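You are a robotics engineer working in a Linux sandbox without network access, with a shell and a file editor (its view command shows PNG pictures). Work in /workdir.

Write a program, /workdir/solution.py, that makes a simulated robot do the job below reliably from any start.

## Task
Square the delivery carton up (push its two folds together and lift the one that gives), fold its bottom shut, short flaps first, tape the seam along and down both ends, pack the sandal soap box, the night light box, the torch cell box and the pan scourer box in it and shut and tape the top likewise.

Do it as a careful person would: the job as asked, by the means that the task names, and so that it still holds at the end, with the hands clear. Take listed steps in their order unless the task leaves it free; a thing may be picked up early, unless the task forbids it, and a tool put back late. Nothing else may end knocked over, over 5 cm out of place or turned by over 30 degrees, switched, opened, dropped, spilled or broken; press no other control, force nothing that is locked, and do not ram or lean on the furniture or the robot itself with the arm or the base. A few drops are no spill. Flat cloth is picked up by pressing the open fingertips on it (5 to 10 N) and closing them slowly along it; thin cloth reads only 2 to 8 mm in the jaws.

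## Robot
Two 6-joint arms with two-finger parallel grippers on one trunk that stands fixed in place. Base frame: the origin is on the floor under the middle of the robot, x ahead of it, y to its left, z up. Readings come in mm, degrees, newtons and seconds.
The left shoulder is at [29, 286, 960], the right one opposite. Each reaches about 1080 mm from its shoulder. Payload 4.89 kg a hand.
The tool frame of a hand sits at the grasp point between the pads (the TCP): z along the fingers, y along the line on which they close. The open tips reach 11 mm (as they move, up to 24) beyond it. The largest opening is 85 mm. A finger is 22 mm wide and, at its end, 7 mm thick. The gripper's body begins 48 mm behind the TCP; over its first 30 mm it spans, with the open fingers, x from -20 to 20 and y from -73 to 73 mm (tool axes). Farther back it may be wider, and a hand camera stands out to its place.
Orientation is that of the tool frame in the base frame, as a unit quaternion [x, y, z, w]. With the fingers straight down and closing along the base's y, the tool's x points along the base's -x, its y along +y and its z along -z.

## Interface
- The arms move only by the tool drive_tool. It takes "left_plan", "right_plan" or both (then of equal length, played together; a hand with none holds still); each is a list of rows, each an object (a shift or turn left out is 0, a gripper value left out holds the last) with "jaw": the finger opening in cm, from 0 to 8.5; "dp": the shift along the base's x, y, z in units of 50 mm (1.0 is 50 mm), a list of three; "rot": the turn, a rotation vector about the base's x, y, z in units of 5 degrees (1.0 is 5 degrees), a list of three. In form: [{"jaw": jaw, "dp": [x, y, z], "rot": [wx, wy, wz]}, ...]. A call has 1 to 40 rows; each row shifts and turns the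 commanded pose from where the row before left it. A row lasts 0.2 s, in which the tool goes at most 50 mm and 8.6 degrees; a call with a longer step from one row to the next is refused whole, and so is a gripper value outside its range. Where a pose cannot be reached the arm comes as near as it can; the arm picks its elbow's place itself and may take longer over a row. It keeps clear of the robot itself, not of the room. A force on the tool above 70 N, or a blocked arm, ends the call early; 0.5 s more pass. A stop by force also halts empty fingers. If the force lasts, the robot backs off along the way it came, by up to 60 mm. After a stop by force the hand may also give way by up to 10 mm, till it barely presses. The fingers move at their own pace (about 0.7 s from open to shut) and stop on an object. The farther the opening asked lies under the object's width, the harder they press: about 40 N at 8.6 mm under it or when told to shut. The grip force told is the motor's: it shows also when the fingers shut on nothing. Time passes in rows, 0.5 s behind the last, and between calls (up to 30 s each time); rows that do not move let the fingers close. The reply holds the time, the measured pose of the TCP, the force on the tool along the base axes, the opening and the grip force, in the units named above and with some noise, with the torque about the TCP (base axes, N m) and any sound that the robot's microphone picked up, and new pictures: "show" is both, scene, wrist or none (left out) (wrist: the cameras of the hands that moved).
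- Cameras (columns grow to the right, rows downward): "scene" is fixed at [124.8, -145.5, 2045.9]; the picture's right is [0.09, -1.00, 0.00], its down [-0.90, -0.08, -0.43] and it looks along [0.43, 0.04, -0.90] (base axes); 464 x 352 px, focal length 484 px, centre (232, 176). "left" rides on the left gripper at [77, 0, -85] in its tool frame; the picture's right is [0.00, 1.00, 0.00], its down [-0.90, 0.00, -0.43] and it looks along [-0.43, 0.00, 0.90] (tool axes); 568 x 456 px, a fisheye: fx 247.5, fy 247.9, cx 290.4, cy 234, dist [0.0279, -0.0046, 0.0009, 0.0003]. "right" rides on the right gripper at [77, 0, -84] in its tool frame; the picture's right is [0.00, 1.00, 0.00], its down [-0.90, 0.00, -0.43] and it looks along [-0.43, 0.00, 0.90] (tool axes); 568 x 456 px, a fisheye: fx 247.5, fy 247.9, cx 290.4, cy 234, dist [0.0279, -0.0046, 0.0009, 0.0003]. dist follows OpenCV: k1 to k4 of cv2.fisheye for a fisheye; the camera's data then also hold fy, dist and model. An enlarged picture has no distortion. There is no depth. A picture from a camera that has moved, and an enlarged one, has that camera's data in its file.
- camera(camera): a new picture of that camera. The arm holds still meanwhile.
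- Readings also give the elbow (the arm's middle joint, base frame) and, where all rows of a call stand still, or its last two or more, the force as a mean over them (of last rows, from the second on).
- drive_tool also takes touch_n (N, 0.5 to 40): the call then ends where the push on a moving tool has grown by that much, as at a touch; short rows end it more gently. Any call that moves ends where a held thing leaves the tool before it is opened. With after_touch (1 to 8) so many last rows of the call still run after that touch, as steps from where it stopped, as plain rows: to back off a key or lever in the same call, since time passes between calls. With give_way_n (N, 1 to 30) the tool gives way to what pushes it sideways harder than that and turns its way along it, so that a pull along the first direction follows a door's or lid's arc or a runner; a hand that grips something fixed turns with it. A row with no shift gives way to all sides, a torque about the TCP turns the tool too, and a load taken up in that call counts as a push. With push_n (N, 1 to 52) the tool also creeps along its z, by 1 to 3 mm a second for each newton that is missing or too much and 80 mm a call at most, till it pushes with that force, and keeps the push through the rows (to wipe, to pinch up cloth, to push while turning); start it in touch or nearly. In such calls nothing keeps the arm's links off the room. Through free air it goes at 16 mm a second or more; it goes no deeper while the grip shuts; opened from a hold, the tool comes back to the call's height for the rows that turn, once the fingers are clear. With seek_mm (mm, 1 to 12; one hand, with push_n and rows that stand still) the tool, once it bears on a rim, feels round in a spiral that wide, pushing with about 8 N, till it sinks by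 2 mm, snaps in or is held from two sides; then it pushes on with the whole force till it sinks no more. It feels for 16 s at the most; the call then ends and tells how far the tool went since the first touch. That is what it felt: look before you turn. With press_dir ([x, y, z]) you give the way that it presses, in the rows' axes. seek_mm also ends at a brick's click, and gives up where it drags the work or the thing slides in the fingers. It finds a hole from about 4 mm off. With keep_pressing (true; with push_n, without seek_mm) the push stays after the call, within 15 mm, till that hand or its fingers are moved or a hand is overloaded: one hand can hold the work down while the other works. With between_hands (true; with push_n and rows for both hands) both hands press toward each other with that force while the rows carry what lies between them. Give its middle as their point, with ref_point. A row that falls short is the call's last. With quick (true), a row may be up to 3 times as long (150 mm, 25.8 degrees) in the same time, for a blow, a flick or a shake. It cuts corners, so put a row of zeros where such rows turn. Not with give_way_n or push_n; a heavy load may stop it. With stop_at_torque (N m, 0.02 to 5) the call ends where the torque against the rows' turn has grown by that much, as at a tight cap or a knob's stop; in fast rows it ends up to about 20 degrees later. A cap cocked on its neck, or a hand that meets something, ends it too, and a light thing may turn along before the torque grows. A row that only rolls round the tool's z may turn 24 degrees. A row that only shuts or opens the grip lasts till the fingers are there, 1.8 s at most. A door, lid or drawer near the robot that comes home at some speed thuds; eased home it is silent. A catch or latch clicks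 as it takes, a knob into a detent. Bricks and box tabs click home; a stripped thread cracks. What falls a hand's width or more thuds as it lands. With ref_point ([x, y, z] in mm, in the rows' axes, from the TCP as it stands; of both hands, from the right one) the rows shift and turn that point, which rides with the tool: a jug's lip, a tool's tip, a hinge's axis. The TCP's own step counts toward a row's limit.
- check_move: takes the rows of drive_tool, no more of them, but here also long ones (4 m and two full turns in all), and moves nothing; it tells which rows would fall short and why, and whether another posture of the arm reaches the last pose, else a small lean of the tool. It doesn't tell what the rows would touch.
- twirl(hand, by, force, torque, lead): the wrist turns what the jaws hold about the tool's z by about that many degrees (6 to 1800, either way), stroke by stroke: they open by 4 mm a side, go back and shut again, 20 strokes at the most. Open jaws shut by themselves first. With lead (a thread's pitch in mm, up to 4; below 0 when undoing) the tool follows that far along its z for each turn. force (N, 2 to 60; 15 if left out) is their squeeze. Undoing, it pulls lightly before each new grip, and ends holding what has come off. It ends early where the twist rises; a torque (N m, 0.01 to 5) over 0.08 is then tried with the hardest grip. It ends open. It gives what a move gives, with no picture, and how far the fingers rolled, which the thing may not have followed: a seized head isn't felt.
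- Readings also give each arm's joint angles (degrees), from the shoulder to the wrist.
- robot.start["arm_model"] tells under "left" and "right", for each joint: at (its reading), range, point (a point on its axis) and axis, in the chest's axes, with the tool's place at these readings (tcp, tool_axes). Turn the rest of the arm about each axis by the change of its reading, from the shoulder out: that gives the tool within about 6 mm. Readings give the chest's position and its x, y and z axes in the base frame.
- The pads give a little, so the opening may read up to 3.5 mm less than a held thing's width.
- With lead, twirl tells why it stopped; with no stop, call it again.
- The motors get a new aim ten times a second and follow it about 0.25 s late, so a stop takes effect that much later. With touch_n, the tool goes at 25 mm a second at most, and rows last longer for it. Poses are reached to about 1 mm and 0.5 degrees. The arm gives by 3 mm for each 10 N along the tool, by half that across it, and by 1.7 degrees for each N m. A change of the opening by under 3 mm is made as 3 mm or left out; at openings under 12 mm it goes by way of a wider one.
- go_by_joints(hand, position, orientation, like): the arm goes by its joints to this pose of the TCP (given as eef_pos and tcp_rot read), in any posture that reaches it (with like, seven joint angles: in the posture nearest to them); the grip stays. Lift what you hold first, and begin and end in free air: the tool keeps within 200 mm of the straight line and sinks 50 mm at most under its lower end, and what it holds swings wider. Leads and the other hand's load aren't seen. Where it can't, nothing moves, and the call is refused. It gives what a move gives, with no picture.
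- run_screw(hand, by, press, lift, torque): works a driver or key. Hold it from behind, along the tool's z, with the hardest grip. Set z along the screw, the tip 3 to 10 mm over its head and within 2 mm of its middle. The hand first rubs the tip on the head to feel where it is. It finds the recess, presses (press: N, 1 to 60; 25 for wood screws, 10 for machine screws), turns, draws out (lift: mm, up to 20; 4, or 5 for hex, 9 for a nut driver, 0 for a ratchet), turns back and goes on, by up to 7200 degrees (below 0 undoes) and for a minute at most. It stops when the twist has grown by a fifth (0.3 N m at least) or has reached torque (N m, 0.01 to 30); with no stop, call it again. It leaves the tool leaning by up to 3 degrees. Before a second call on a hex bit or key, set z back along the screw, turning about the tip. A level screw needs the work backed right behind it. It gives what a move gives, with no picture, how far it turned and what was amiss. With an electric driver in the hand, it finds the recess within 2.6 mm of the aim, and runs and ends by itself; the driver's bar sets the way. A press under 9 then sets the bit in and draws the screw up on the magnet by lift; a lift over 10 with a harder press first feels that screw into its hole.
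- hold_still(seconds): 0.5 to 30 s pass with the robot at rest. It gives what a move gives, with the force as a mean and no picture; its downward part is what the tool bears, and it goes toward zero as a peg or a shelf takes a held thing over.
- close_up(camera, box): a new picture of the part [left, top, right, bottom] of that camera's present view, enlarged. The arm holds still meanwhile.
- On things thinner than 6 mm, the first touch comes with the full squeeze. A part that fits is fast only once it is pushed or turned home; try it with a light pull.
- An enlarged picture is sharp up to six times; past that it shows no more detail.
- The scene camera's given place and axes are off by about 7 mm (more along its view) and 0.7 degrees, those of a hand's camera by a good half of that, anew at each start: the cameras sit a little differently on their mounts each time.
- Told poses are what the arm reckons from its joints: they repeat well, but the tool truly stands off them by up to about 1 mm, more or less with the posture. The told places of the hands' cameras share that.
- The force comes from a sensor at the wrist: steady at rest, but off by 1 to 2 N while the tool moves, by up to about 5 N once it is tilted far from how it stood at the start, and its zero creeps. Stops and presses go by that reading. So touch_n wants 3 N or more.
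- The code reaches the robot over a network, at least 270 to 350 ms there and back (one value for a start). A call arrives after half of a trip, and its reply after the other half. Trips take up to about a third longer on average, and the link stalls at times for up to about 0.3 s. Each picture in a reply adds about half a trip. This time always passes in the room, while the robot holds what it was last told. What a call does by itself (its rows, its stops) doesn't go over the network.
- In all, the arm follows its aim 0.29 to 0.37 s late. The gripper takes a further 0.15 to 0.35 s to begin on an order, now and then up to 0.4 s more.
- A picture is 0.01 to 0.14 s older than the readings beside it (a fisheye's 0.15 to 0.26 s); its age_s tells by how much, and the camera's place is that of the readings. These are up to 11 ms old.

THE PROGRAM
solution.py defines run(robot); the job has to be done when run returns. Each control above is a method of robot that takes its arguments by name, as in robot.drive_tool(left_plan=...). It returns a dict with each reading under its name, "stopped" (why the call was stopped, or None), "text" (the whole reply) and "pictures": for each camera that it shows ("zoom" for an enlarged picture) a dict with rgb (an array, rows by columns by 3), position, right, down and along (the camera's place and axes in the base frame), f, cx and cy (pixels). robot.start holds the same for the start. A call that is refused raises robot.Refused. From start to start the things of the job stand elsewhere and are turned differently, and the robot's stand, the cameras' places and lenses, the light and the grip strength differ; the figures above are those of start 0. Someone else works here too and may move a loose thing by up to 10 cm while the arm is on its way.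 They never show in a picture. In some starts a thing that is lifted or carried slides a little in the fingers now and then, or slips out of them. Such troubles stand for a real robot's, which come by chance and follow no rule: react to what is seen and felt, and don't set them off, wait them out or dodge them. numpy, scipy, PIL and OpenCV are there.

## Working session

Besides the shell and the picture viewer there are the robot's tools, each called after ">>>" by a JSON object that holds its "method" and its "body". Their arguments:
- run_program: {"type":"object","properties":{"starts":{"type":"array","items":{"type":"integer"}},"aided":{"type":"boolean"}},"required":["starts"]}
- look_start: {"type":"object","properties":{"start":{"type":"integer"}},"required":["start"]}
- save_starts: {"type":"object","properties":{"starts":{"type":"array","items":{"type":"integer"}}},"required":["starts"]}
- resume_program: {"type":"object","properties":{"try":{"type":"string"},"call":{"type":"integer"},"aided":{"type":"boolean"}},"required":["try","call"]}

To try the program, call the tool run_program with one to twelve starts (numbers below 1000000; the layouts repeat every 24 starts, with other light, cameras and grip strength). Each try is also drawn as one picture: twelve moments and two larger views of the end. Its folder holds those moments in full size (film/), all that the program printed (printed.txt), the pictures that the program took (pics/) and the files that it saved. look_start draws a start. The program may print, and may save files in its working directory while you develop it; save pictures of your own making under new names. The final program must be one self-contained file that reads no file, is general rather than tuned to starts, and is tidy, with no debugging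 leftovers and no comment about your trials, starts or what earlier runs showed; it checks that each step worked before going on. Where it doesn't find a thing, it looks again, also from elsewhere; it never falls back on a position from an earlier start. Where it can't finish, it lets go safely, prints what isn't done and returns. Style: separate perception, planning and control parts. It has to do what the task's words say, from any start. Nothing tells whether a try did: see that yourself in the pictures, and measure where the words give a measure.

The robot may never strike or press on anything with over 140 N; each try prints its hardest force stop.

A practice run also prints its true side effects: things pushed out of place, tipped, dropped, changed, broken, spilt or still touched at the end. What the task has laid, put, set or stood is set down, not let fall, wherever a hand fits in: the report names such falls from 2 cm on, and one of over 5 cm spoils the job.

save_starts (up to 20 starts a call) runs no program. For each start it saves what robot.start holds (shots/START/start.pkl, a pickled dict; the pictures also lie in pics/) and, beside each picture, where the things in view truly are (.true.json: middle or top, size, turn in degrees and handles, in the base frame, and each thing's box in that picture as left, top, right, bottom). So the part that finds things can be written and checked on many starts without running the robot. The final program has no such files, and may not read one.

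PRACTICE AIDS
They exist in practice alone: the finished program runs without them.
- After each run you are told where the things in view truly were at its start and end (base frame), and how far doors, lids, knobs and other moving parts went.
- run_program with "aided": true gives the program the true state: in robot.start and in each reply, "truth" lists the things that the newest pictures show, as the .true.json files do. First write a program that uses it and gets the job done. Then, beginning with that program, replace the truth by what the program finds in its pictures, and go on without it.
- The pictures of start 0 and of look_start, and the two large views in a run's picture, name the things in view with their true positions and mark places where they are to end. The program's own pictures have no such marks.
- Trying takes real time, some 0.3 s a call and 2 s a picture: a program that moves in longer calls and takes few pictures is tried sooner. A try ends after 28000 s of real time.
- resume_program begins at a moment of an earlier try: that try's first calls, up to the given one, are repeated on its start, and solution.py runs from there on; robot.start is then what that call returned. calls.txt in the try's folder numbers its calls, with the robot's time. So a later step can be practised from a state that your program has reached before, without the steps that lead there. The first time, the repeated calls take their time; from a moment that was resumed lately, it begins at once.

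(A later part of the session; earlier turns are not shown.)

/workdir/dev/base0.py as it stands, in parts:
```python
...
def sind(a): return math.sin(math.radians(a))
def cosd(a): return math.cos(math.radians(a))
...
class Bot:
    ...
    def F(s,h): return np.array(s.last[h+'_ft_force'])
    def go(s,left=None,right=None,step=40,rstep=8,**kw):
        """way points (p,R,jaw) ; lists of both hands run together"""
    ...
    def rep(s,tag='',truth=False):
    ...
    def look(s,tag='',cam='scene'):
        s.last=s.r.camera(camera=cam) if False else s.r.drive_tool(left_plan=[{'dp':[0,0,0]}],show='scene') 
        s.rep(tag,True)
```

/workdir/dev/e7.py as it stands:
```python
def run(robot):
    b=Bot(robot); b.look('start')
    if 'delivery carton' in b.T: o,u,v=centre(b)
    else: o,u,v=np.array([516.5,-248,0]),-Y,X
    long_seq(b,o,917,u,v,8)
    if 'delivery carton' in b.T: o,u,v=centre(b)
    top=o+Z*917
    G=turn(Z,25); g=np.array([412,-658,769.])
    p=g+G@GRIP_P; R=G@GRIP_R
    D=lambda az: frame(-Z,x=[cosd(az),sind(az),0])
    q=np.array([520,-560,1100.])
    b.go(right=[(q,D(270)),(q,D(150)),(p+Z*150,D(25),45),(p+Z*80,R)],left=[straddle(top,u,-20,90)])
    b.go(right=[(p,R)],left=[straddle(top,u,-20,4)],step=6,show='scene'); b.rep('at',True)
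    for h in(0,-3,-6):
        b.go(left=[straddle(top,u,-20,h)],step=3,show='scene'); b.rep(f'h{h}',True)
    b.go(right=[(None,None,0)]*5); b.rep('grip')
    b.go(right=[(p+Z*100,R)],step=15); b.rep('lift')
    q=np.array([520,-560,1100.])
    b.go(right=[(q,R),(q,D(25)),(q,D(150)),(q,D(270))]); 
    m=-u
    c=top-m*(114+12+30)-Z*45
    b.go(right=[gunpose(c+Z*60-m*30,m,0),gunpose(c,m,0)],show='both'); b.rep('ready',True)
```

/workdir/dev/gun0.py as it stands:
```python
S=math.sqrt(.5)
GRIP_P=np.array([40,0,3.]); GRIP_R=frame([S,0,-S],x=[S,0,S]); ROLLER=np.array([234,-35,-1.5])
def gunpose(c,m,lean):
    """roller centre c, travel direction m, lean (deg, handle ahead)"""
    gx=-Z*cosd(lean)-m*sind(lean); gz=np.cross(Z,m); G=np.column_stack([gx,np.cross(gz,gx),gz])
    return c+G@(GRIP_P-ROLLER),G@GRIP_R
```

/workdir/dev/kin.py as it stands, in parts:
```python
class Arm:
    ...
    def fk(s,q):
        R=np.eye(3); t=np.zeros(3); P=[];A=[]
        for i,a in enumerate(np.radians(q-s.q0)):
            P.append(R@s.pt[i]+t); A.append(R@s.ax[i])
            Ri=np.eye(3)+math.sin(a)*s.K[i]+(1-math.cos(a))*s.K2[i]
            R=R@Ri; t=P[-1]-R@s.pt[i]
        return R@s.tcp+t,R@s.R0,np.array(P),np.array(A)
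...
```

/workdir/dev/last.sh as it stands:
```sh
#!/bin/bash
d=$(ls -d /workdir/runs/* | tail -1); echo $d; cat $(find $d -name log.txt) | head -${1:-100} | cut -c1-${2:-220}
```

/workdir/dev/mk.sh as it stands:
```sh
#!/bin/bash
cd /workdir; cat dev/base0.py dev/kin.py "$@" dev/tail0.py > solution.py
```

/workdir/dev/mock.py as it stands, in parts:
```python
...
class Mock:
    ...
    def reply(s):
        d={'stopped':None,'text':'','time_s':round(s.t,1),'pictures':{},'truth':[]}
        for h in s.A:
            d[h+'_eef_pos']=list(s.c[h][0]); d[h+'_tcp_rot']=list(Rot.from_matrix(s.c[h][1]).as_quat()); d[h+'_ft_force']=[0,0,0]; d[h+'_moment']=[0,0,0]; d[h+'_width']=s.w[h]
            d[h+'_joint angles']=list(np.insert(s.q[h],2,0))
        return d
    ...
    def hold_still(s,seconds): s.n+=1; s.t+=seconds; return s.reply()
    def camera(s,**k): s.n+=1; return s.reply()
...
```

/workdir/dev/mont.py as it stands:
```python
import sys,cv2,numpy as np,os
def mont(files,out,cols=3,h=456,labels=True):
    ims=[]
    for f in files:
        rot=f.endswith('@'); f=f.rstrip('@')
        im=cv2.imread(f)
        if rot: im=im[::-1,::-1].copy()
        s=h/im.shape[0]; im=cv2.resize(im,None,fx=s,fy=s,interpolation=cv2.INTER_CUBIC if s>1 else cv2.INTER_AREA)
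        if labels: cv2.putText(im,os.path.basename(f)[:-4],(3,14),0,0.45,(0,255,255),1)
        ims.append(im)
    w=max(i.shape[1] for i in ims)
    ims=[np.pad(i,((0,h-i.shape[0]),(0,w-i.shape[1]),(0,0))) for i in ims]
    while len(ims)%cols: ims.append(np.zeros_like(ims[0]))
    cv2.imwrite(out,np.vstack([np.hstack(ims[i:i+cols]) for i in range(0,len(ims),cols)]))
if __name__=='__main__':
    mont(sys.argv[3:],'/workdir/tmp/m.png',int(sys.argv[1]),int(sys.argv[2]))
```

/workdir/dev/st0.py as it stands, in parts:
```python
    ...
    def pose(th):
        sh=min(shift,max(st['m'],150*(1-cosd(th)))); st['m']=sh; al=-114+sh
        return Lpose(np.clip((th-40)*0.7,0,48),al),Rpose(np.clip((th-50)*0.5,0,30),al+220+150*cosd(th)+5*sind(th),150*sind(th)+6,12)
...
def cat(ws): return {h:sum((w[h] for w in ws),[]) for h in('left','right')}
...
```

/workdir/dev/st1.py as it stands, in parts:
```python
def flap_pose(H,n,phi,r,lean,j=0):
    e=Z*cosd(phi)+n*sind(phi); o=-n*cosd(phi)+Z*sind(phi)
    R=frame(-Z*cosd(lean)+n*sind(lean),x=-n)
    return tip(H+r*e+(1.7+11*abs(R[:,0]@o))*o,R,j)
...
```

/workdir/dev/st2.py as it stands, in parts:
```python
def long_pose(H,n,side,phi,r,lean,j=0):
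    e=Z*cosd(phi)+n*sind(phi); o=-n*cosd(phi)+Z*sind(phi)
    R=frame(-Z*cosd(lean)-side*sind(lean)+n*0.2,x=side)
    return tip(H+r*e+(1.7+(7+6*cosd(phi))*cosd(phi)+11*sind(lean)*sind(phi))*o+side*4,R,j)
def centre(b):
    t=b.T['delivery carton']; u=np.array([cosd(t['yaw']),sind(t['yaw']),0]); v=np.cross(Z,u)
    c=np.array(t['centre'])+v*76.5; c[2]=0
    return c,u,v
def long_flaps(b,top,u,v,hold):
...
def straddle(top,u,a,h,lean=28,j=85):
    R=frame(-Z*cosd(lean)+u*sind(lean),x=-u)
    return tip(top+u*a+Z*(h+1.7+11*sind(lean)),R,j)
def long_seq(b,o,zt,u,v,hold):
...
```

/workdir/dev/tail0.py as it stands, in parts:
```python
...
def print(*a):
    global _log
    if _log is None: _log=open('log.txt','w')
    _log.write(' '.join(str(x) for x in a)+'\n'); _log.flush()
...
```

```bash
cd /workdir && dev/last.sh 60 200; ls runs/016*/pics | tail -8
```

```text
/workdir/runs/016_start1
start t=148.0 | l [517,-153,1074] F[0.4,0.1,-0.5] w0 | r [517,-342,1076] F[0.2,0.1,-0.1] w0
    C[440.0, -250.0, 866.0] yaw-90.0 tilt90 rbf=80 lbf=83 lw=90 rw=90 
pressed t=153.3 | l [622,-232,998] F[2.1,1.1,0.3] w0 | r [477,-248,917] F[-0.1,0.5,2.4] w85
    C[440.0, -250.0, 866.0] yaw-90.0 tilt90 lbf=98 rbf=98 lw=90 rw=90 
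40 t=156.5 | l [574,-232,989] F[4.8,1.0,1.6] w0 | r [476,-248,916] F[-1.3,0.3,2.0] w85
    C[412.0, -254.0, 866.0] yaw-86.0 tilt90 bbf=6 lbf=99 rbf=98 lw=87 rw=87 ftf=4 
DEVIATION left time_s: 159.5
left_eef_pos: [553.1, -232.5, 974.0]
left_tcp_rot: [0.664, 0.702, -0.244, 0.083]
left_ft_force: [3.2, -1.2, 47.2]
left_moment: [0.88, 1.19, -0.12]
left_width: 0.0
left_finger_force: 23.5
left_joint angles: [34.9, 41.4, 0.0, 64.3, 111.4, 60.6, -50.5]
left_elbow: [286.0, 252.8, 1279.1]
right_eef_pos: [475.8, -247.4, 916.8]
right_tcp_rot: [-0.001, 1.0, 0.001, 0.001]
right_ft_force: [-1.1, 0.3, 1.7]
right_moment: [-0.07, -0.03, -0.02]
right_width: 85.3
right_finger_force: 0.4
right_joint angles: [5.1, 1.4, 0.0, 124.0, 125.3, 89.9, 4.9]
right_elbow: [69.1, -412.1, 1385.0]
left joints allow a turn about the tool's z of: [120.0, -220.0]
chest position: [-0.7, -0.1, 960.1]
chest axes: [[1.0, 0.0, 0.0009], [0.0, 1.0, -0.0003], [-0.0009, 0.0003, 1.0]]
ABORTED
044_scene.json
044_scene.png
045_scene.json
045_scene.png
046_scene.json
046_scene.png
047_scene.json
047_scene.png
```

```bash
cd /workdir
python3 - <<'E'
s=open('/workdir/dev/e7.py').read()
s=s.replace("    long_seq(b,o,917,u,v,8)\n","""    top=o+Z*913
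    at=lambda f,dz=0,out=0:{h:[(lambda w:(w[0]+Z*dz-n*out,w[1],w[2]))(flap_pose(top-n*112,n,f,52,10))] for h,n in(('left',u),('right',-u))}
    b.go(**cat([at(f) for f in range(70,141,10)]),step=12,show='scene'); b.rep('140',True)
    for f in(146,152):
        b.go(**at(f),step=3,show='scene'); b.rep(f'{f}',True)
    b.go(**cat([at(f) for f in np.linspace(140,70,5)]),step=20,show='scene'); b.rep('free',True)
    b.go(**cat([at(f) for f in np.linspace(80,152,7)]),step=12,show='scene'); b.rep('152',True)
    robot.hold_still(seconds=10)
    b.go(**cat([at(f) for f in np.linspace(140,60,6)]+[at(60,110,20)]),step=20,show='scene'); b.rep('free',True)
    o,u,v=centre(b)
    long_flaps(b,o+Z*917,u,v,8)
""")
open('/workdir/dev/e7.py','w').write(s)
s=open('/workdir/dev/st2.py').read()
s=s.replace("+n*0.2,x=side)",",x=side)").replace("o+side*4,R,j)","o,R,j)")
open('/workdir/dev/st2.py','w').write(s)
E
dev/mk.sh dev/st0.py dev/st1.py dev/st2.py dev/gun0.py dev/e7.py
```

```text
(no output)
```

>>> {"method": "resume_program", "body": {"try": "runs/015_start1", "call": 28, "aided": true}}

```text
start 1: the program ran to its end; ended at 242 s after 27 calls; force stops 0; side effects: delivery box back bottom is still touched; delivery box front bottom is still touched; tape gun is still touched; picture: runs/017_start1/film.png
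truly, at the start (base frame, mm): delivery carton middle [514.0, -161.0, 742.0], turned -90.0 degrees; sandal soap box middle [696.0, 161.0, 760.0], turned 111.0 degrees; delivery carton inside top [469.0, -161.0, 818.0], turned -90.0 degrees; night light box middle [624.0, 129.0, 762.0], turned 106.0 degrees; torch cell box middle [547.0, 112.0, 758.0], turned 110.0 degrees; pan scourer box middle [476.0, 80.0, 763.0], turned 105.0 degrees; picking tray middle [586.0, 121.0, 747.0], turned 108.0 degrees; delivery carton back top flap middle [602.0, -311.0, 751.0], turned to 0.0 degrees (shut 90.0, open 0.0); carton leaflet middle [856.0, -277.0, 873.0], turned -94.0 degrees; delivery carton back wall middle [514.0, -311.0, 751.0], turned to 178.0 degrees (shut 90.0, open 0.0); delivery carton front top flap middle [603.0, -161.0, 742.0], turned to 0.0 degrees (shut 90.0, open 0.0); delivery carton left top flap middle [599.0, -126.0, 748.0], turned to 0.0 degrees (shut 90.0, open 0.0); delivery carton back bottom flap middle [425.0, -311.0, 751.0], turned to 0.0 degrees (shut 90.0, open 0.0); delivery carton left wall middle [514.0, -126.0, 748.0], turned to 2.0 degrees (shut 90.0, open 0.0); red tape gun middle [490.0, -603.0, 769.0], turned 25.0 degrees; delivery carton front bottom flap middle [425.0, -161.0, 742.0], turned to 0.0 degrees (shut 90.0, open 0.0)
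truly, at the end (base frame, mm): delivery carton middle [441.0, -243.0, 866.0], turned -97.0 degrees; sandal soap box middle [697.0, 165.0, 760.0], turned 111.0 degrees; delivery carton inside top [517.0, -252.0, 911.0], turned -97.0 degrees; night light box middle [625.0, 133.0, 762.0], turned 106.0 degrees; torch cell box middle [548.0, 117.0, 758.0], turned 110.0 degrees; pan scourer box middle [476.0, 87.0, 763.0], turned 105.0 degrees; delivery carton back bottom flap middle [556.0, -253.0, 919.0], turned to 87.0 degrees (shut 90.0, open 0.0); delivery carton front bottom flap middle [479.0, -247.0, 918.0], turned to 88.6 degrees (shut 90.0, open 0.0); delivery carton left bottom flap middle [527.0, -177.0, 911.0], turned to 93.3 degrees (shut 90.0, open 0.0); red tape gun middle [489.0, -460.0, 1013.0], turned -8.0 degrees; delivery carton right bottom flap middle [507.0, -323.0, 913.0], turned to 90.7 degrees (shut 90.0, open 0.0); delivery carton back wall middle [594.0, -257.0, 866.0], turned to 88.5 degrees (shut 90.0, open 0.0); delivery carton left wall middle [531.0, -139.0, 866.0], turned to 91.5 degrees (shut 90.0, open 0.0); delivery carton right wall middle [504.0, -361.0, 866.0], turned to 91.5 degrees (shut 90.0, open 0.0); delivery carton back top flap middle [594.0, -257.0, 778.0], turned to 0.5 degrees (shut 90.0, open 0.0); delivery carton front top flap middle [441.0, -243.0, 778.0], turned to 0.4 degrees (shut 90.0, open 0.0)
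truly, parts that move: delivery carton back top flap turns from 90 (shut) to 0 (open) degrees: 0 at the start, 0 to 0.8 on the way, 0.5 at the end; delivery carton back wall turns from 90 (shut) to 0 (open) degrees: 178 at the start, 87.6 to 178 on the way, 88.5 at the end; delivery carton front top flap turns from 90 (shut) to 0 (open) degrees: 0 at the start, 0 to 0.6 on the way, 0.4 at the end; delivery carton left top flap turns from 90 (shut) to 0 (open) degrees: 0 at the start, 0 to 0 on the way, -0 at the end; delivery carton back bottom flap turns from 90 (shut) to 0 (open) degrees: 0 at the start, 0 to 90.5 on the way, 87 at the end; delivery carton left wall turns from 90 (shut) to 0 (open) degrees: 2 at the start, 2 to 92.4 on the way, 91.5 at the end; delivery carton front bottom flap turns from 90 (shut) to 0 (open) degrees: 0 at the start, 0 to 90.4 on the way, 88.6 at the end; delivery carton right bottom flap turns from 90 (shut) to 0 (open) degrees: 125.2 at the start, 80.4 to 149.4 on the way, 90.7 at the end
```

```bash
cd /workdir && dev/last.sh 60 170; ls runs/017*/pics | tail -8
```

```text
/workdir/runs/017_start1
start t=148.0 | l [517,-153,1074] F[0.4,0.1,-0.5] w0 | r [517,-342,1076] F[0.2,0.1,-0.1] w0
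    C[440.0, -250.0, 866.0] yaw-90.0 tilt90 rbf=80 lbf=83 lw=90 rw=90 
140 t=152.7 | l [517,-174,905] F[0.5,-1.9,2.4] w0 | r [516,-322,905] F[0.4,1.7,3.1] w0
    C[440.0, -250.0, 866.0] yaw-90.0 tilt90 rbf=137 lbf=141 lw=90 rw=90 
146 t=154.3 | l [517,-171,901] F[0.1,-1.6,2.7] w0 | r [516,-324,901] F[-0.1,2.4,2.7] w0
    C[440.0, -250.0, 866.0] yaw-90.0 tilt90 rbf=143 lbf=148 lw=90 rw=90 
152 t=155.9 | l [516,-167,897] F[0.7,-1.5,2.1] w0 | r [516,-328,898] F[0.3,1.7,2.7] w0
    C[440.0, -250.0, 866.0] yaw-90.0 tilt90 lbf=154 rbf=148 lw=90 rw=90 
free t=158.0 | l [516,-179,958] F[0.7,-0.2,-0.6] w0 | r [516,-316,958] F[-0.4,-0.3,-0.1] w0
    C[440.0, -249.0, 866.0] yaw-90.0 tilt90 rbf=86 lbf=90 lw=90 rw=90 
152 t=160.6 | l [516,-167,897] F[1.2,-2.1,1.5] w0 | r [516,-328,897] F[0.2,1.6,2.4] w0
    C[440.0, -249.0, 866.0] yaw-90.0 tilt90 rbf=149 lbf=154 lw=89 rw=89 
free t=175.0 | l [516,-154,1078] F[0.6,0.1,-0.8] w0 | r [516,-341,1078] F[-0.1,0.4,0.0] w0
    C[440.0, -249.0, 866.0] yaw-90.0 tilt90 rbf=91 lbf=93 lw=89 rw=89 
ready t=177.4 | l [415,-238,990] F[1.2,0.5,0.4] w0 | r [617,-260,991] F[-0.6,-0.5,1.0] w0
30 t=179.9 | l [451,-238,990] F[-5.9,1.9,-0.5] w0 | r [582,-260,991] F[6.9,-1.4,-0.2] w0
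    C[441.0, -247.0, 870.0] yaw-95.0 tilt89 bbf=25 fbf=25 lbf=93 rbf=91 lw=92 rw=92 
85 t=183.3 | l [490,-238,953] F[-1.5,-0.6,5.0] w0 | r [543,-259,952] F[2.3,0.4,5.3] w0
    C[441.0, -243.0, 866.0] yaw-97.0 tilt90 bbf=82 fbf=81 lbf=93 rbf=91 lw=92 rw=92 
90 t=185.1 | l [492,-238,948] F[-0.9,-0.8,4.9] w0 | r [542,-260,947] F[0.7,-1.2,5.2] w0
    C[441.0, -243.0, 866.0] yaw-97.0 tilt90 bbf=88 fbf=87 rbf=91 lbf=93 lw=92 rw=92 
94 t=186.8 | l [493,-238,944] F[-0.3,1.2,6.7] w0 | r [541,-260,944] F[0.9,0.3,9.1] w0
    C[441.0, -243.0, 866.0] yaw-97.0 tilt90 bbf=90 fbf=90 lbf=93 rbf=91 lw=92 rw=92 
98 t=188.7 | l [493,-238,944] F[0.1,1.4,13.1] w0 | r [542,-260,944] F[-1.0,0.6,20.6] w0
    C[441.0, -243.0, 866.0] yaw-97.0 tilt90 fbf=90 bbf=90 lbf=93 rbf=92 lw=92 rw=92 btf=1 
free t=201.2 | l [424,-238,1051] F[1.7,0.4,-0.7] w0 | r [610,-259,1052] F[-1.4,-0.4,-0.7] w0
    C[441.0, -243.0, 866.0] yaw-97.0 tilt90 bbf=53 fbf=53 lbf=93 rbf=91 lw=92 rw=92 
at t=216.3 | l [522,-228,942] F[1.5,0.2,8.5] w86 | r [448,-642,772] F[-0.4,0.9,0.5] w44
    C[441.0, -243.0, 866.0] yaw-97.0 tilt90 bbf=74 fbf=75 lbf=93 rbf=91 lw=92 rw=92 
h0 t=217.9 | l [521,-228,938] F[1.0,0.5,9.3] w87 | r [448,-642,772] F[-0.4,1.1,0.6] w44
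    C[441.0, -243.0, 866.0] yaw-97.0 tilt90 bbf=79 fbf=80 lbf=93 rbf=91 lw=92 rw=92 
h-3 t=219.3 | l [521,-228,936] F[1.7,-2.0,10.3] w87 | r [448,-642,772] F[-0.3,1.1,0.6] w44
    C[441.0, -243.0, 866.0] yaw-97.0 tilt90 bbf=82 fbf=83 lbf=93 rbf=91 lw=92 rw=92 
h-6 t=220.7 | l [521,-228,933] F[0.7,-1.3,11.6] w87 | r [448,-642,772] F[-0.2,1.0,0.5] w44
    C[441.0, -243.0, 866.0] yaw-97.0 tilt90 bbf=87 fbf=88 lbf=93 rbf=91 lw=92 rw=92 
grip t=223.5 | l [521,-228,933] F[1.3,-1.9,11.2] w87 | r [448,-642,773] F[-0.9,-0.9,2.4] w22
lift t=226.2 | l [522,-228,933] F[1.1,-0.8,11.3] w87 | r [447,-642,873] F[-0.5,0.9,-3.8] w22
ready t=241.2 | l [522,-228,933] F[1.8,-1.1,11.2] w87 | r [487,-442,1068] F[1.1,0.6,-3.3] w22
    C[441.0, -243.0, 866.0] yaw-97.0 tilt90 bbf=87 fbf=89 lbf=93 rbf=91 lw=92 rw=92 
066_scene.json
066_scene.png
067_scene.json
067_scene.png
073_right.json
073_right.png
073_scene.json
073_scene.png
```

```bash
cd /workdir
tail -3 runs/017*/calls.txt; python3 dev/mont.py 2 456 runs/017*/pics/073_scene.png runs/017*/pics/073_right.png
```

```text
53 235.2 s drive_tool
54 237.0 s drive_tool
55 241.2 s drive_tool
```

View /workdir/tmp/m.png

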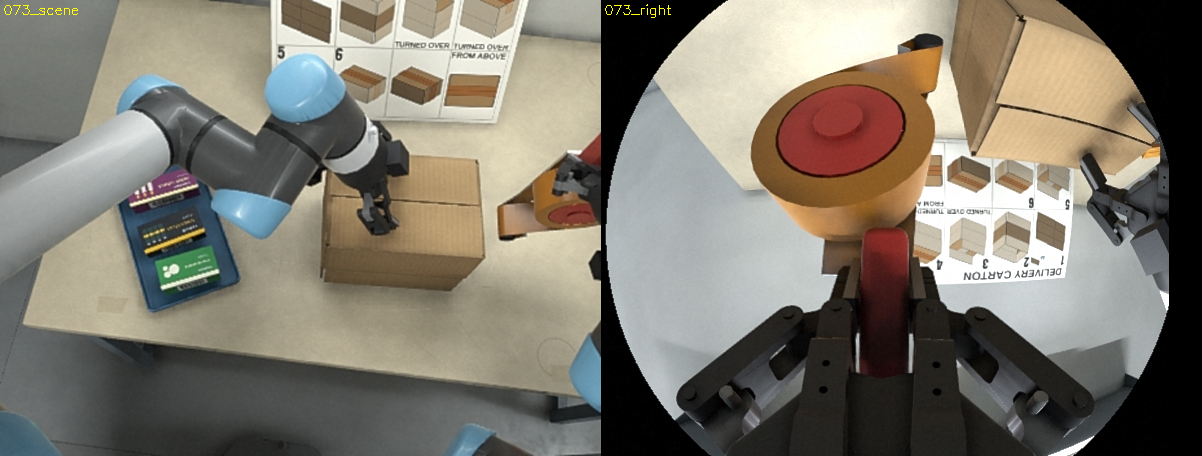

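```bash
cd /workdir && cat > dev/e8.py <<'E'
def run(robot):
    b=Bot(robot); u=np.array([cosd(-97),sind(-97),0]); v=np.cross(Z,u); m=-u
    top=np.array([517,-252,918.7])
    def rp(tag):
        p,R=b.pose('right'); G=R@GRIP_R.T; c=p+G@(ROLLER-GRIP_P)-top; F=b.F('right')-F0
        print(f"{tag} c=({c@m:.1f},{c@v:.1f},{c[2]:.1f}) F=({F@m:.1f},{F@v:.1f},{F[2]:.1f}) M={b.last['right_moment']} L={b.F('left').tolist()}",[x for x in b.last['text'].split('\n') if 'sound' in x or 'hear' in x])
    b.go(left=[(b.cmd['left'][0]-Z*10,None)],step=3); F0=b.F('right'); rp('press')
    C=lambda a,h: top+m*a+Z*h
    b.go(right=[gunpose(C(-135,-50),m,-15)]); F0=b.F('right'); rp('near')
    b.go(right=[gunpose(C(-118,-50),m,-15)],touch_n=3,step=2); rp('touch')
    a=(b.cmd['right'][0]-gunpose(top,m,-15)[0])@m+4
    b.go(right=[gunpose(C(a,-50),m,-15)]); rp('press'); robot.hold_still(seconds=1)
    for h in(-40,-25,-10,0):
        b.go(right=[gunpose(C(a,h),m,-15)],step=4); rp(f'up{h}')
    robot.camera(camera='right')
    for t in(30,60,90):
        b.go(right=[gunpose(C(-113+(a+113)*cosd(t),9*sind(t)),m,-15+t/6)],step=3); rp(f'corner{t}')
    for a in(-100,-80,-60):
        b.go(right=[gunpose(C(a,9),m,0)],step=4); rp(f'top{a}')
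    robot.camera(camera='right'); b.look('end'); robot.close_up(camera='scene',box=[230,100,420,260])
E
dev/mk.sh dev/st0.py dev/st1.py dev/st2.py dev/gun0.py dev/e8.py
```

```text
(no output)
```

>>> {"method": "resume_program", "body": {"try": "runs/017_start1", "call": 55, "aided": true}}

```text
start 1: the program ran to its end; ended at 274 s after 19 calls; force stops 0; side effects: delivery box back bottom is still touched; delivery box front bottom is still touched; tape gun is still touched; picture: runs/018_start1/film.png
truly, at the start (base frame, mm): delivery carton middle [514.0, -161.0, 742.0], turned -90.0 degrees; sandal soap box middle [696.0, 161.0, 760.0], turned 111.0 degrees; delivery carton inside top [469.0, -161.0, 818.0], turned -90.0 degrees; night light box middle [624.0, 129.0, 762.0], turned 106.0 degrees; torch cell box middle [547.0, 112.0, 758.0], turned 110.0 degrees; pan scourer box middle [476.0, 80.0, 763.0], turned 105.0 degrees; picking tray middle [586.0, 121.0, 747.0], turned 108.0 degrees; delivery carton back top flap middle [602.0, -311.0, 751.0], turned to 0.0 degrees (shut 90.0, open 0.0); carton leaflet middle [856.0, -277.0, 873.0], turned -94.0 degrees; delivery carton back wall middle [514.0, -311.0, 751.0], turned to 178.0 degrees (shut 90.0, open 0.0); delivery carton front top flap middle [603.0, -161.0, 742.0], turned to 0.0 degrees (shut 90.0, open 0.0); delivery carton left top flap middle [599.0, -126.0, 748.0], turned to 0.0 degrees (shut 90.0, open 0.0); delivery carton back bottom flap middle [425.0, -311.0, 751.0], turned to 0.0 degrees (shut 90.0, open 0.0); delivery carton left wall middle [514.0, -126.0, 748.0], turned to 2.0 degrees (shut 90.0, open 0.0); red tape gun middle [490.0, -603.0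, 769.0], turned 25.0 degrees; delivery carton front bottom flap middle [425.0, -161.0, 742.0], turned to 0.0 degrees (shut 90.0, open 0.0)
truly, at the end (base frame, mm): delivery carton middle [440.0, -236.0, 866.0], turned -97.0 degrees; sandal soap box middle [697.0, 165.0, 760.0], turned 111.0 degrees; delivery carton inside top [516.0, -246.0, 911.0], turned -97.0 degrees; night light box middle [625.0, 133.0, 762.0], turned 106.0 degrees; torch cell box middle [548.0, 117.0, 758.0], turned 110.0 degrees; pan scourer box middle [476.0, 87.0, 763.0], turned 105.0 degrees; delivery carton back bottom flap middle [555.0, -249.0, 923.0], turned to 81.6 degrees (shut 90.0, open 0.0); delivery carton front bottom flap middle [478.0, -241.0, 920.0], turned to 85.2 degrees (shut 90.0, open 0.0); delivery carton left bottom flap middle [526.0, -172.0, 911.0], turned to 93.3 degrees (shut 90.0, open 0.0); red tape gun middle [502.0, -380.0, 1074.0], turned -101.0 degrees; delivery carton right bottom flap middle [506.0, -318.0, 913.0], turned to 90.7 degrees (shut 90.0, open 0.0); delivery carton back wall middle [593.0, -254.0, 866.0], turned to 89.4 degrees (shut 90.0, open 0.0); delivery carton left wall middle [531.0, -134.0, 866.0], turned to 90.6 degrees (shut 90.0, open 0.0); delivery carton right wall middle [502.0, -356.0, 866.0], turned to 90.6 degrees (shut 90.0, open 0.0); delivery carton back top flap middle [593.0, -254.0, 778.0], turned to -0.3 degrees (shut 90.0, open 0.0); delivery carton front top flap middle [441.0, -236.0, 778.0], turned to 1.4 degrees (shut 90.0, open 0.0)
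truly, parts that move: delivery carton back top flap turns from 90 (shut) to 0 (open) degrees: 0 at the start, -0.3 to 1.2 on the way, -0.3 at the end; delivery carton back wall turns from 90 (shut) to 0 (open) degrees: 178 at the start, 87.6 to 178 on the way, 89.4 at the end; delivery carton front top flap turns from 90 (shut) to 0 (open) degrees: 0 at the start, -0.2 to 1.4 on the way, 1.4 at the end; delivery carton left top flap turns from 90 (shut) to 0 (open) degrees: 0 at the start, 0 to 0 on the way, -0 at the end; delivery carton back bottom flap turns from 90 (shut) to 0 (open) degrees: 0 at the start, 0 to 90.5 on the way, 81.6 at the end; delivery carton left wall turns from 90 (shut) to 0 (open) degrees: 2 at the start, 2 to 92.4 on the way, 90.6 at the end; delivery carton front bottom flap turns from 90 (shut) to 0 (open) degrees: 0 at the start, 0 to 90.4 on the way, 85.2 at the end; delivery carton right bottom flap turns from 90 (shut) to 0 (open) degrees: 125.2 at the start, 80.4 to 149.4 on the way, 90.7 at the end
```

```bash
cd /workdir && dev/last.sh 60 170; python3 dev/mont.py 3 420 $(ls runs/018*/pics/*.png | grep -v scene| tail -3)
```

```text
/workdir/runs/018_start1
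press c=(-157.7,-2.2,-45.0) F=(0.0,0.0,0.0) M=[0.05, 0.25, -0.09] L=[0.9, -1.4, 24.3] []
near c=(-135.4,-0.3,-49.8) F=(0.0,0.0,0.0) M=[-0.09, 0.08, -0.1] L=[-0.1, -0.8, 24.4] []
STOP stopped in row 9 (right hand): the force on the tool changed by as much as 
touch c=(-121.8,-1.0,-49.4) F=(-0.4,-0.3,-0.2) M=[-0.16, 0.0, -0.1] L=[1.7, 1.4, 7.3] []
press c=(-121.4,1.4,-52.0) F=(-5.8,0.1,0.6) M=[-0.84, 0.21, 0.04] L=[1.1, 1.8, 7.9] []
up-40 c=(-121.3,1.3,-42.1) F=(-4.5,0.1,-0.4) M=[-0.98, 0.13, -0.09] L=[1.4, 2.1, 8.0] ['heard: rip']
up-25 c=(-121.5,1.2,-26.8) F=(-4.5,0.8,-1.1) M=[-0.93, 0.11, -0.09] L=[1.5, 1.8, 7.6] ['heard: rip']
up-10 c=(-121.0,1.1,-11.4) F=(-5.3,-0.3,0.1) M=[-0.82, 0.18, 0.01] L=[1.9, 2.1, 7.7] ['heard: rip']
up0 c=(-121.1,2.1,-1.3) F=(-4.5,0.5,-0.7) M=[-0.88, 0.1, -0.08] L=[1.2, 2.3, 8.1] []
corner30 c=(-118.9,1.6,4.8) F=(-4.7,-0.0,1.5) M=[-0.54, 0.11, 0.03] L=[1.4, 2.0, 7.9] []
corner60 c=(-115.8,1.2,7.4) F=(-2.3,0.4,0.6) M=[-0.26, 0.14, -0.02] L=[1.8, 1.8, 7.8] []
corner90 c=(-115.0,0.5,7.8) F=(-4.2,1.2,-0.1) M=[-0.65, 0.22, 0.0] L=[1.2, 2.2, 7.6] []
top-100 c=(-109.7,0.9,8.2) F=(-8.2,0.7,1.7) M=[-1.37, 0.17, -0.08] L=[1.8, 3.8, 8.1] []
top-80 c=(-93.8,3.8,9.9) F=(-10.5,2.2,3.8) M=[-1.97, -0.05, -0.18] L=[1.5, 6.1, 7.6] []
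top-60 c=(-74.9,6.7,10.7) F=(-11.0,3.7,6.0) M=[-2.25, -0.34, -0.11] L=[0.5, 5.8, 8.9] []
end t=272.6 | l [522,-227,936] F[0.4,6.0,8.9] w87 | r [501,-349,1125] F[2.3,-10.7,2.2] w29
    C[440.0, -236.0, 866.0] yaw-97.0 tilt90 bbf=82 fbf=85 lbf=93 rbf=91 lw=91 rw=91 ftf=1 
```

View /workdir/tmp/m.png

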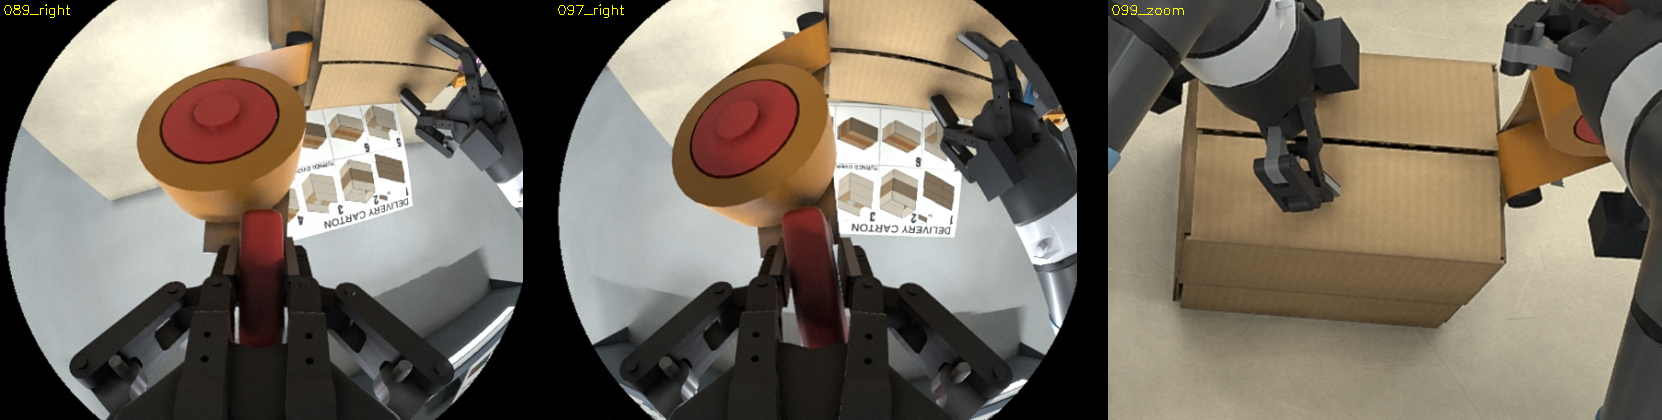

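```bash
cd /workdir
cat runs/018*/calls.txt | tail -19 | head -10
cat > dev/g1.py <<'E'
class Tape:
    def __init__(s,b,top,m,F0): s.b=b; s.top=top; s.m=m; s.F0=F0; s.v=np.cross(m,Z)
    def C(s,a,h): return s.top+s.m*a+Z*h
    def P(s,a,h,lean): return gunpose(s.C(a,h),s.m,lean)
    def go(s,tag,pts,**kw):
        kw.setdefault('step',5); kw.setdefault('rstep',3)
        s.b.go(right=[s.P(*p) for p in pts],**kw); s.rp(tag)
    def rp(s,tag):
        b=s.b; m=s.m; v=s.v
        p,R=b.pose('right'); G=R@GRIP_R.T; c=p+G@(ROLLER-GRIP_P)-s.top; F=b.F('right')-s.F0
        print(f"{tag} c=({c@m:.1f},{c@v:.1f},{c[2]:.1f}) F=({F@m:.1f},{F@v:.1f},{F[2]:.1f}) M={b.last['right_moment']} w={b.last['right_width']:.0f} L={b.F('left').tolist()}",*[x for x in b.last['text'].split('\n') if 'sound' in x or 'hear' in x])
        if np.linalg.norm(F)>25: raise Done
E
cat > dev/e8.py <<'E'
def run(robot):
    b=Bot(robot); u=np.array([cosd(-97),sind(-97),0]); v=np.cross(Z,u); m=-u
    top=np.array([517,-252,918.7])
    T=Tape(b,top,m,np.array([1.1,0.6,-3.3]))
    b.go(left=[(b.cmd['left'][0]-Z*10,None)],step=3)
    T.go('near',[(-135,-50,-15)],step=20); T.go('press',[(-117,-50,-15)])
    T.go('up',[(-117,-3,-15)])
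    T.go('corner',[(-118,6,-12),(-116,12,-9),(-111,14,-5),(-105,11,0)],step=3)
    T.go('top',[(-80,10,0)]); T.go('top',[(-45,10,0)],show='both'); b.rep('',True)
    b.go(left=[straddle(top,u,-20,30)],step=8,show='scene'); T.rp('off'); b.rep('',True)
    b.go(left=[straddle(top,u,-90,30),straddle(top,u,-90,-10)],step=15,show='scene'); T.rp('on'); b.rep('',True)
    T.go('top',[(20,10,10)],step=8)
    b.go(left=[straddle(top,u,-90,30),(np.array([450,250,1050]),None)],step=30,show='scene'); T.rp('off'); b.rep('',True)
    T.go('top',[(100,10,45)],step=8,show='both'); b.rep('',True)
    T.go('corner',[(116,10,50),(124,7,55),(128,0,58)],step=3)
    T.go('down',[(128,-25,58)],show='scene'); b.rep('',True)
    T.go('down',[(128,-50,58)],show='both'); b.rep('',True)
    robot.close_up(camera='scene',box=[130,100,350,280])
    for l in(45,35,25,15):
        T.go(f'tip{l}',[(129+max(0,40-l)*0.25,-50,l)],show='scene'); b.rep('',True)
    robot.camera(camera='right')
E
cat > dev/e8m.py <<'E'
_r8=run
def run(robot):
    q={'left':[38,36,84,138,68,-48],'right':[-32,-25,141,156,68,-24]}
    for h in q: robot.q[h]=np.array(q[h],float); robot.c[h]=robot.A[h].fk(robot.q[h])[:2]
    robot.close_up=lambda **k:0
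    robot.start=robot.reply(); _r8(robot)
E
F="dev/st0.py dev/st1.py dev/st2.py dev/gun0.py dev/g1.py dev/e8.py"; sed -i "s/d\[h+'_ft_force'\]=\[0,0,0\]/d[h+'_ft_force']=[0.,0,0]/" dev/mock.py; dev/mk.sh $F dev/e8m.py && python3 dev/mock.py 1; dev/mk.sh $F
```

```text
56 243.3 s drive_tool
57 244.7 s drive_tool
58 247.7 s drive_tool
59 248.8 s drive_tool
60 250.7 s hold_still
61 252.3 s drive_tool
62 254.0 s drive_tool
63 255.8 s drive_tool
64 257.4 s drive_tool
65 257.8 s camera
  1 gap150 low160 l[38,37,84,139,68,-48] q5min68 
  2 gap158 low160 r[-47,-30,146,147,54,-23] q5min54 
  3 gap171 low160 r[-43,-30,146,150,56,-19] q5min54 
  4 gap172 low160 r[-43,-34,140,140,56,-19] q5min56 
  5 gap139 low160 r[-19,-30,135,149,82,-8] q5min56 
  6 gap118 low160 r[-13,-28,135,151,86,-4] q5min82 
  7 gap94 low160 r[-5,-25,133,153,91,1] q5min87 
  8 gap56 low160 l[38,35,78,128,66,-56] q5min66 
  9 gap68 low160 l[32,32,90,134,65,-62] q5min65 
 10 gap62 low160 r[19,-12,124,152,115,12] q5min93 
 11 gap31 low160 l[-11,-13,117,95,64,-110] q5min62 
 12 gap123 low160 r[46,19,94,117,150,31] q5min117 
 13 gap36 low160 r[50,31,81,95,157,43] q5min150 
 14 gap29 low160 r[50,33,83,98,157,43] q5min157 
 15 gap19 low160 r[50,34,85,102,157,43] q5min157 
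 16 gap27 low160 r[47,26,94,121,150,34] q5min150 
 17 gap91 low160 r[44,19,101,132,144,30] q5min144 
 18 gap147 low160 r[40,13,107,142,136,27] q5min136 
 19 gap206 low160 r[36,7,114,151,128,26] q5min128 
```

>>> {"method": "resume_program", "body": {"try": "runs/017_start1", "call": 55, "aided": true}}

```text
start 1: the program ran to its end; ended at 305 s after 21 calls; force stops 0; side effects: tape gun is still touched; picture: runs/019_start1/film.png
truly, at the start (base frame, mm): delivery carton middle [514.0, -161.0, 742.0], turned -90.0 degrees; sandal soap box middle [696.0, 161.0, 760.0], turned 111.0 degrees; delivery carton inside top [469.0, -161.0, 818.0], turned -90.0 degrees; night light box middle [624.0, 129.0, 762.0], turned 106.0 degrees; torch cell box middle [547.0, 112.0, 758.0], turned 110.0 degrees; pan scourer box middle [476.0, 80.0, 763.0], turned 105.0 degrees; picking tray middle [586.0, 121.0, 747.0], turned 108.0 degrees; delivery carton back top flap middle [602.0, -311.0, 751.0], turned to 0.0 degrees (shut 90.0, open 0.0); carton leaflet middle [856.0, -277.0, 873.0], turned -94.0 degrees; delivery carton back wall middle [514.0, -311.0, 751.0], turned to 178.0 degrees (shut 90.0, open 0.0); delivery carton front top flap middle [603.0, -161.0, 742.0], turned to 0.0 degrees (shut 90.0, open 0.0); delivery carton left top flap middle [599.0, -126.0, 748.0], turned to 0.0 degrees (shut 90.0, open 0.0); delivery carton back bottom flap middle [425.0, -311.0, 751.0], turned to 0.0 degrees (shut 90.0, open 0.0); delivery carton left wall middle [514.0, -126.0, 748.0], turned to 2.0 degrees (shut 90.0, open 0.0); red tape gun middle [490.0, -603.0, 769.0], turned 25.0 degrees; delivery carton front bottom flap middle [425.0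, -161.0, 742.0], turned to 0.0 degrees (shut 90.0, open 0.0)
truly, at the end (base frame, mm): delivery carton middle [439.0, -256.0, 866.0], turned -98.0 degrees; sandal soap box middle [697.0, 165.0, 760.0], turned 111.0 degrees; delivery carton inside top [515.0, -267.0, 911.0], turned -98.0 degrees; night light box middle [625.0, 133.0, 762.0], turned 106.0 degrees; torch cell box middle [548.0, 117.0, 758.0], turned 110.0 degrees; pan scourer box middle [476.0, 87.0, 763.0], turned 105.0 degrees; red tape gun middle [531.0, -130.0, 1019.0], turned -98.0 degrees; delivery carton left bottom flap middle [527.0, -192.0, 911.0], turned to 93.2 degrees (shut 90.0, open 0.0); delivery carton left wall middle [531.0, -154.0, 866.0], turned to 91.4 degrees (shut 90.0, open 0.0); delivery carton back bottom flap middle [554.0, -268.0, 917.0], turned to 90.4 degrees (shut 90.0, open 0.0); delivery carton front bottom flap middle [477.0, -261.0, 917.0], turned to 90.4 degrees (shut 90.0, open 0.0); delivery carton back wall middle [592.0, -273.0, 866.0], turned to 88.6 degrees (shut 90.0, open 0.0); delivery carton right bottom flap middle [505.0, -338.0, 912.0], turned to 92.4 degrees (shut 90.0, open 0.0); delivery carton left top flap middle [531.0, -154.0, 782.0], turned to -0.0 degrees (shut 90.0, open 0.0); delivery carton front top flap middle [440.0, -256.0, 778.0], turned to 0.5 degrees (shut 90.0, open 0.0); delivery carton right wall middle [501.0, -376.0, 866.0], turned to 91.4 degrees (shut 90.0, open 0.0)
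truly, parts that move: delivery carton back top flap turns from 90 (shut) to 0 (open) degrees: 0 at the start, 0 to 0 on the way, 0 at the end; delivery carton back wall turns from 90 (shut) to 0 (open) degrees: 178 at the start, 88.5 to 178 on the way, 88.6 at the end; delivery carton front top flap turns from 90 (shut) to 0 (open) degrees: 0 at the start, -0.3 to 0.5 on the way, 0.5 at the end; delivery carton left top flap turns from 90 (shut) to 0 (open) degrees: 0 at the start, 0 to 0 on the way, -0 at the end; delivery carton back bottom flap turns from 90 (shut) to 0 (open) degrees: 0 at the start, 0 to 90.4 on the way, 90.4 at the end; delivery carton left wall turns from 90 (shut) to 0 (open) degrees: 2 at the start, 2 to 91.5 on the way, 91.4 at the end; delivery carton front bottom flap turns from 90 (shut) to 0 (open) degrees: 0 at the start, 0 to 90.4 on the way, 90.4 at the end; delivery carton left bottom flap turns from 90 (shut) to 0 (open) degrees: 93.3 at the start, 93.2 to 93.3 on the way, 93.2 at the end
```

```bash
cd /workdir && dev/last.sh 70 150 | grep -v '^ t='; python3 dev/mont.py 4 330 $(ls runs/019*/pics/*.png | grep -v 000_ | tail -16)
```

```text
/workdir/runs/019_start1
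near c=(-134.6,-1.2,-49.6) F=(-0.4,-1.4,-0.3) M=[-0.06, 0.08, -0.08] w=22 L=[0.7, -0.9, 24.4]
press c=(-121.4,-1.4,-50.7) F=(-4.3,-1.0,-0.7) M=[-0.7, 0.09, -0.02] w=22 L=[0.4, -1.0, 24.4]
up c=(-121.5,-1.8,-4.2) F=(-4.1,-1.2,-0.4) M=[-0.64, 0.19, 0.01] w=22 L=[0.4, -0.5, 24.5]
corner c=(-107.3,-0.7,13.8) F=(-3.5,-0.8,7.2) M=[-0.33, 0.25, -0.02] w=22 L=[1.0, -1.4, 24.4] heard: rip, rip
top c=(-78.4,-1.0,14.2) F=(-1.8,-0.9,9.0) M=[0.19, 0.05, -0.04] w=22 L=[1.1, -1.3, 23.9] heard: rip
top c=(-43.1,-1.3,14.3) F=(-1.4,-0.7,9.3) M=[0.16, 0.13, -0.06] w=22 L=[1.2, -1.2, 23.8] heard: rip
    C[442.0, -243.0, 866.0] yaw-97.0 tilt90 bbf=90 fbf=90 lbf=93 rbf=92 lw=91 rw=91 
STOP stopped in row 5 (left hand): the held thing left the tool; the commanded p
off c=(-42.1,-1.3,14.1) F=(0.4,-0.7,0.6) M=[0.01, 0.13, -0.15] w=22 L=[1.8, 0.7, -0.8]
    C[441.0, -243.0, 866.0] yaw-97.0 tilt90 bbf=90 fbf=90 lbf=93 rbf=92 lw=91 rw=91 
on c=(-42.7,-0.8,14.3) F=(0.2,-1.2,-1.0) M=[-0.01, 0.0, -0.12] w=22 L=[1.2, 0.2, 14.6]
    C[442.0, -243.0, 866.0] yaw-97.0 tilt90 lbf=93 lw=91 bbf=90 fbf=90 rbf=92 rw=91 
top c=(18.4,0.2,13.9) F=(-0.9,0.4,8.1) M=[-0.07, 0.3, -0.12] w=22 L=[2.0, -0.1, 14.2] heard: rip, rip
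off c=(18.7,0.3,13.9) F=(-0.5,-0.4,8.3) M=[-0.14, 0.17, -0.13] w=22 L=[1.7, 0.4, -0.7]
    C[441.0, -243.0, 866.0] yaw-97.0 tilt90 fbf=90 bbf=90 lbf=93 rbf=92 lw=91 rw=91 
top c=(101.0,-0.1,10.6) F=(-0.1,0.4,1.1) M=[0.15, 0.14, -0.14] w=22 L=[1.4, 0.8, -0.5] heard: rip, rip, rip
    C[441.0, -243.0, 866.0] yaw-97.0 tilt90 lbf=93 lw=91 bbf=90 fbf=90 rbf=92 
corner c=(129.3,-0.6,1.6) F=(0.4,0.9,-0.6) M=[0.32, 0.09, -0.25] w=22 L=[1.5, 0.4, -0.6]
down c=(129.6,-0.4,-23.4) F=(1.0,1.5,-0.4) M=[0.34, 0.16, -0.38] w=22 L=[1.4, 0.9, -0.5]
    C[441.0, -245.0, 866.0] yaw-97.0 tilt90 lw=91 lbf=93 bbf=90 fbf=90 rbf=92 
down c=(128.9,-0.4,-48.5) F=(0.8,1.2,-0.9) M=[0.29, 0.11, -0.32] w=22 L=[1.5, 0.4, -0.4]
    C[441.0, -245.0, 866.0] yaw-97.0 tilt90 lw=91 lbf=93 bbf=90 fbf=90 rbf=92 
tip45 c=(129.4,0.6,-47.7) F=(0.1,0.3,-1.0) M=[0.26, 0.09, -0.19] w=22 L=[1.7, 0.6, -0.5]
    C[441.0, -245.0, 866.0] yaw-97.0 tilt90 lbf=93 lw=91 bbf=90 fbf=90 rbf=92 
tip35 c=(131.2,-0.0,-49.1) F=(0.1,0.7,-1.1) M=[0.22, 0.12, -0.19] w=22 L=[1.8, 0.7, -0.3]
    C[440.0, -246.0, 866.0] yaw-97.0 tilt90 lbf=93 lw=91 bbf=90 fbf=90 rbf=92 
tip25 c=(132.6,-0.5,-48.2) F=(0.4,-0.3,-0.2) M=[0.19, 0.15, -0.15] w=22 L=[1.8, 0.8, -0.6]
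    C[440.0, -248.0, 866.0] yaw-97.0 tilt90 lbf=93 lw=91 bbf=90 fbf=90 rbf=92 rw=91 
tip15 c=(136.4,-0.6,-48.7) F=(0.4,-0.0,-0.2) M=[0.18, 0.09, -0.09] w=22 L=[1.6, 0.6, -0.5]
    C[439.0, -256.0, 866.0] yaw-98.0 tilt90 lbf=93 lw=91 bbf=90 fbf=90 rbf=92 rw=91 
```

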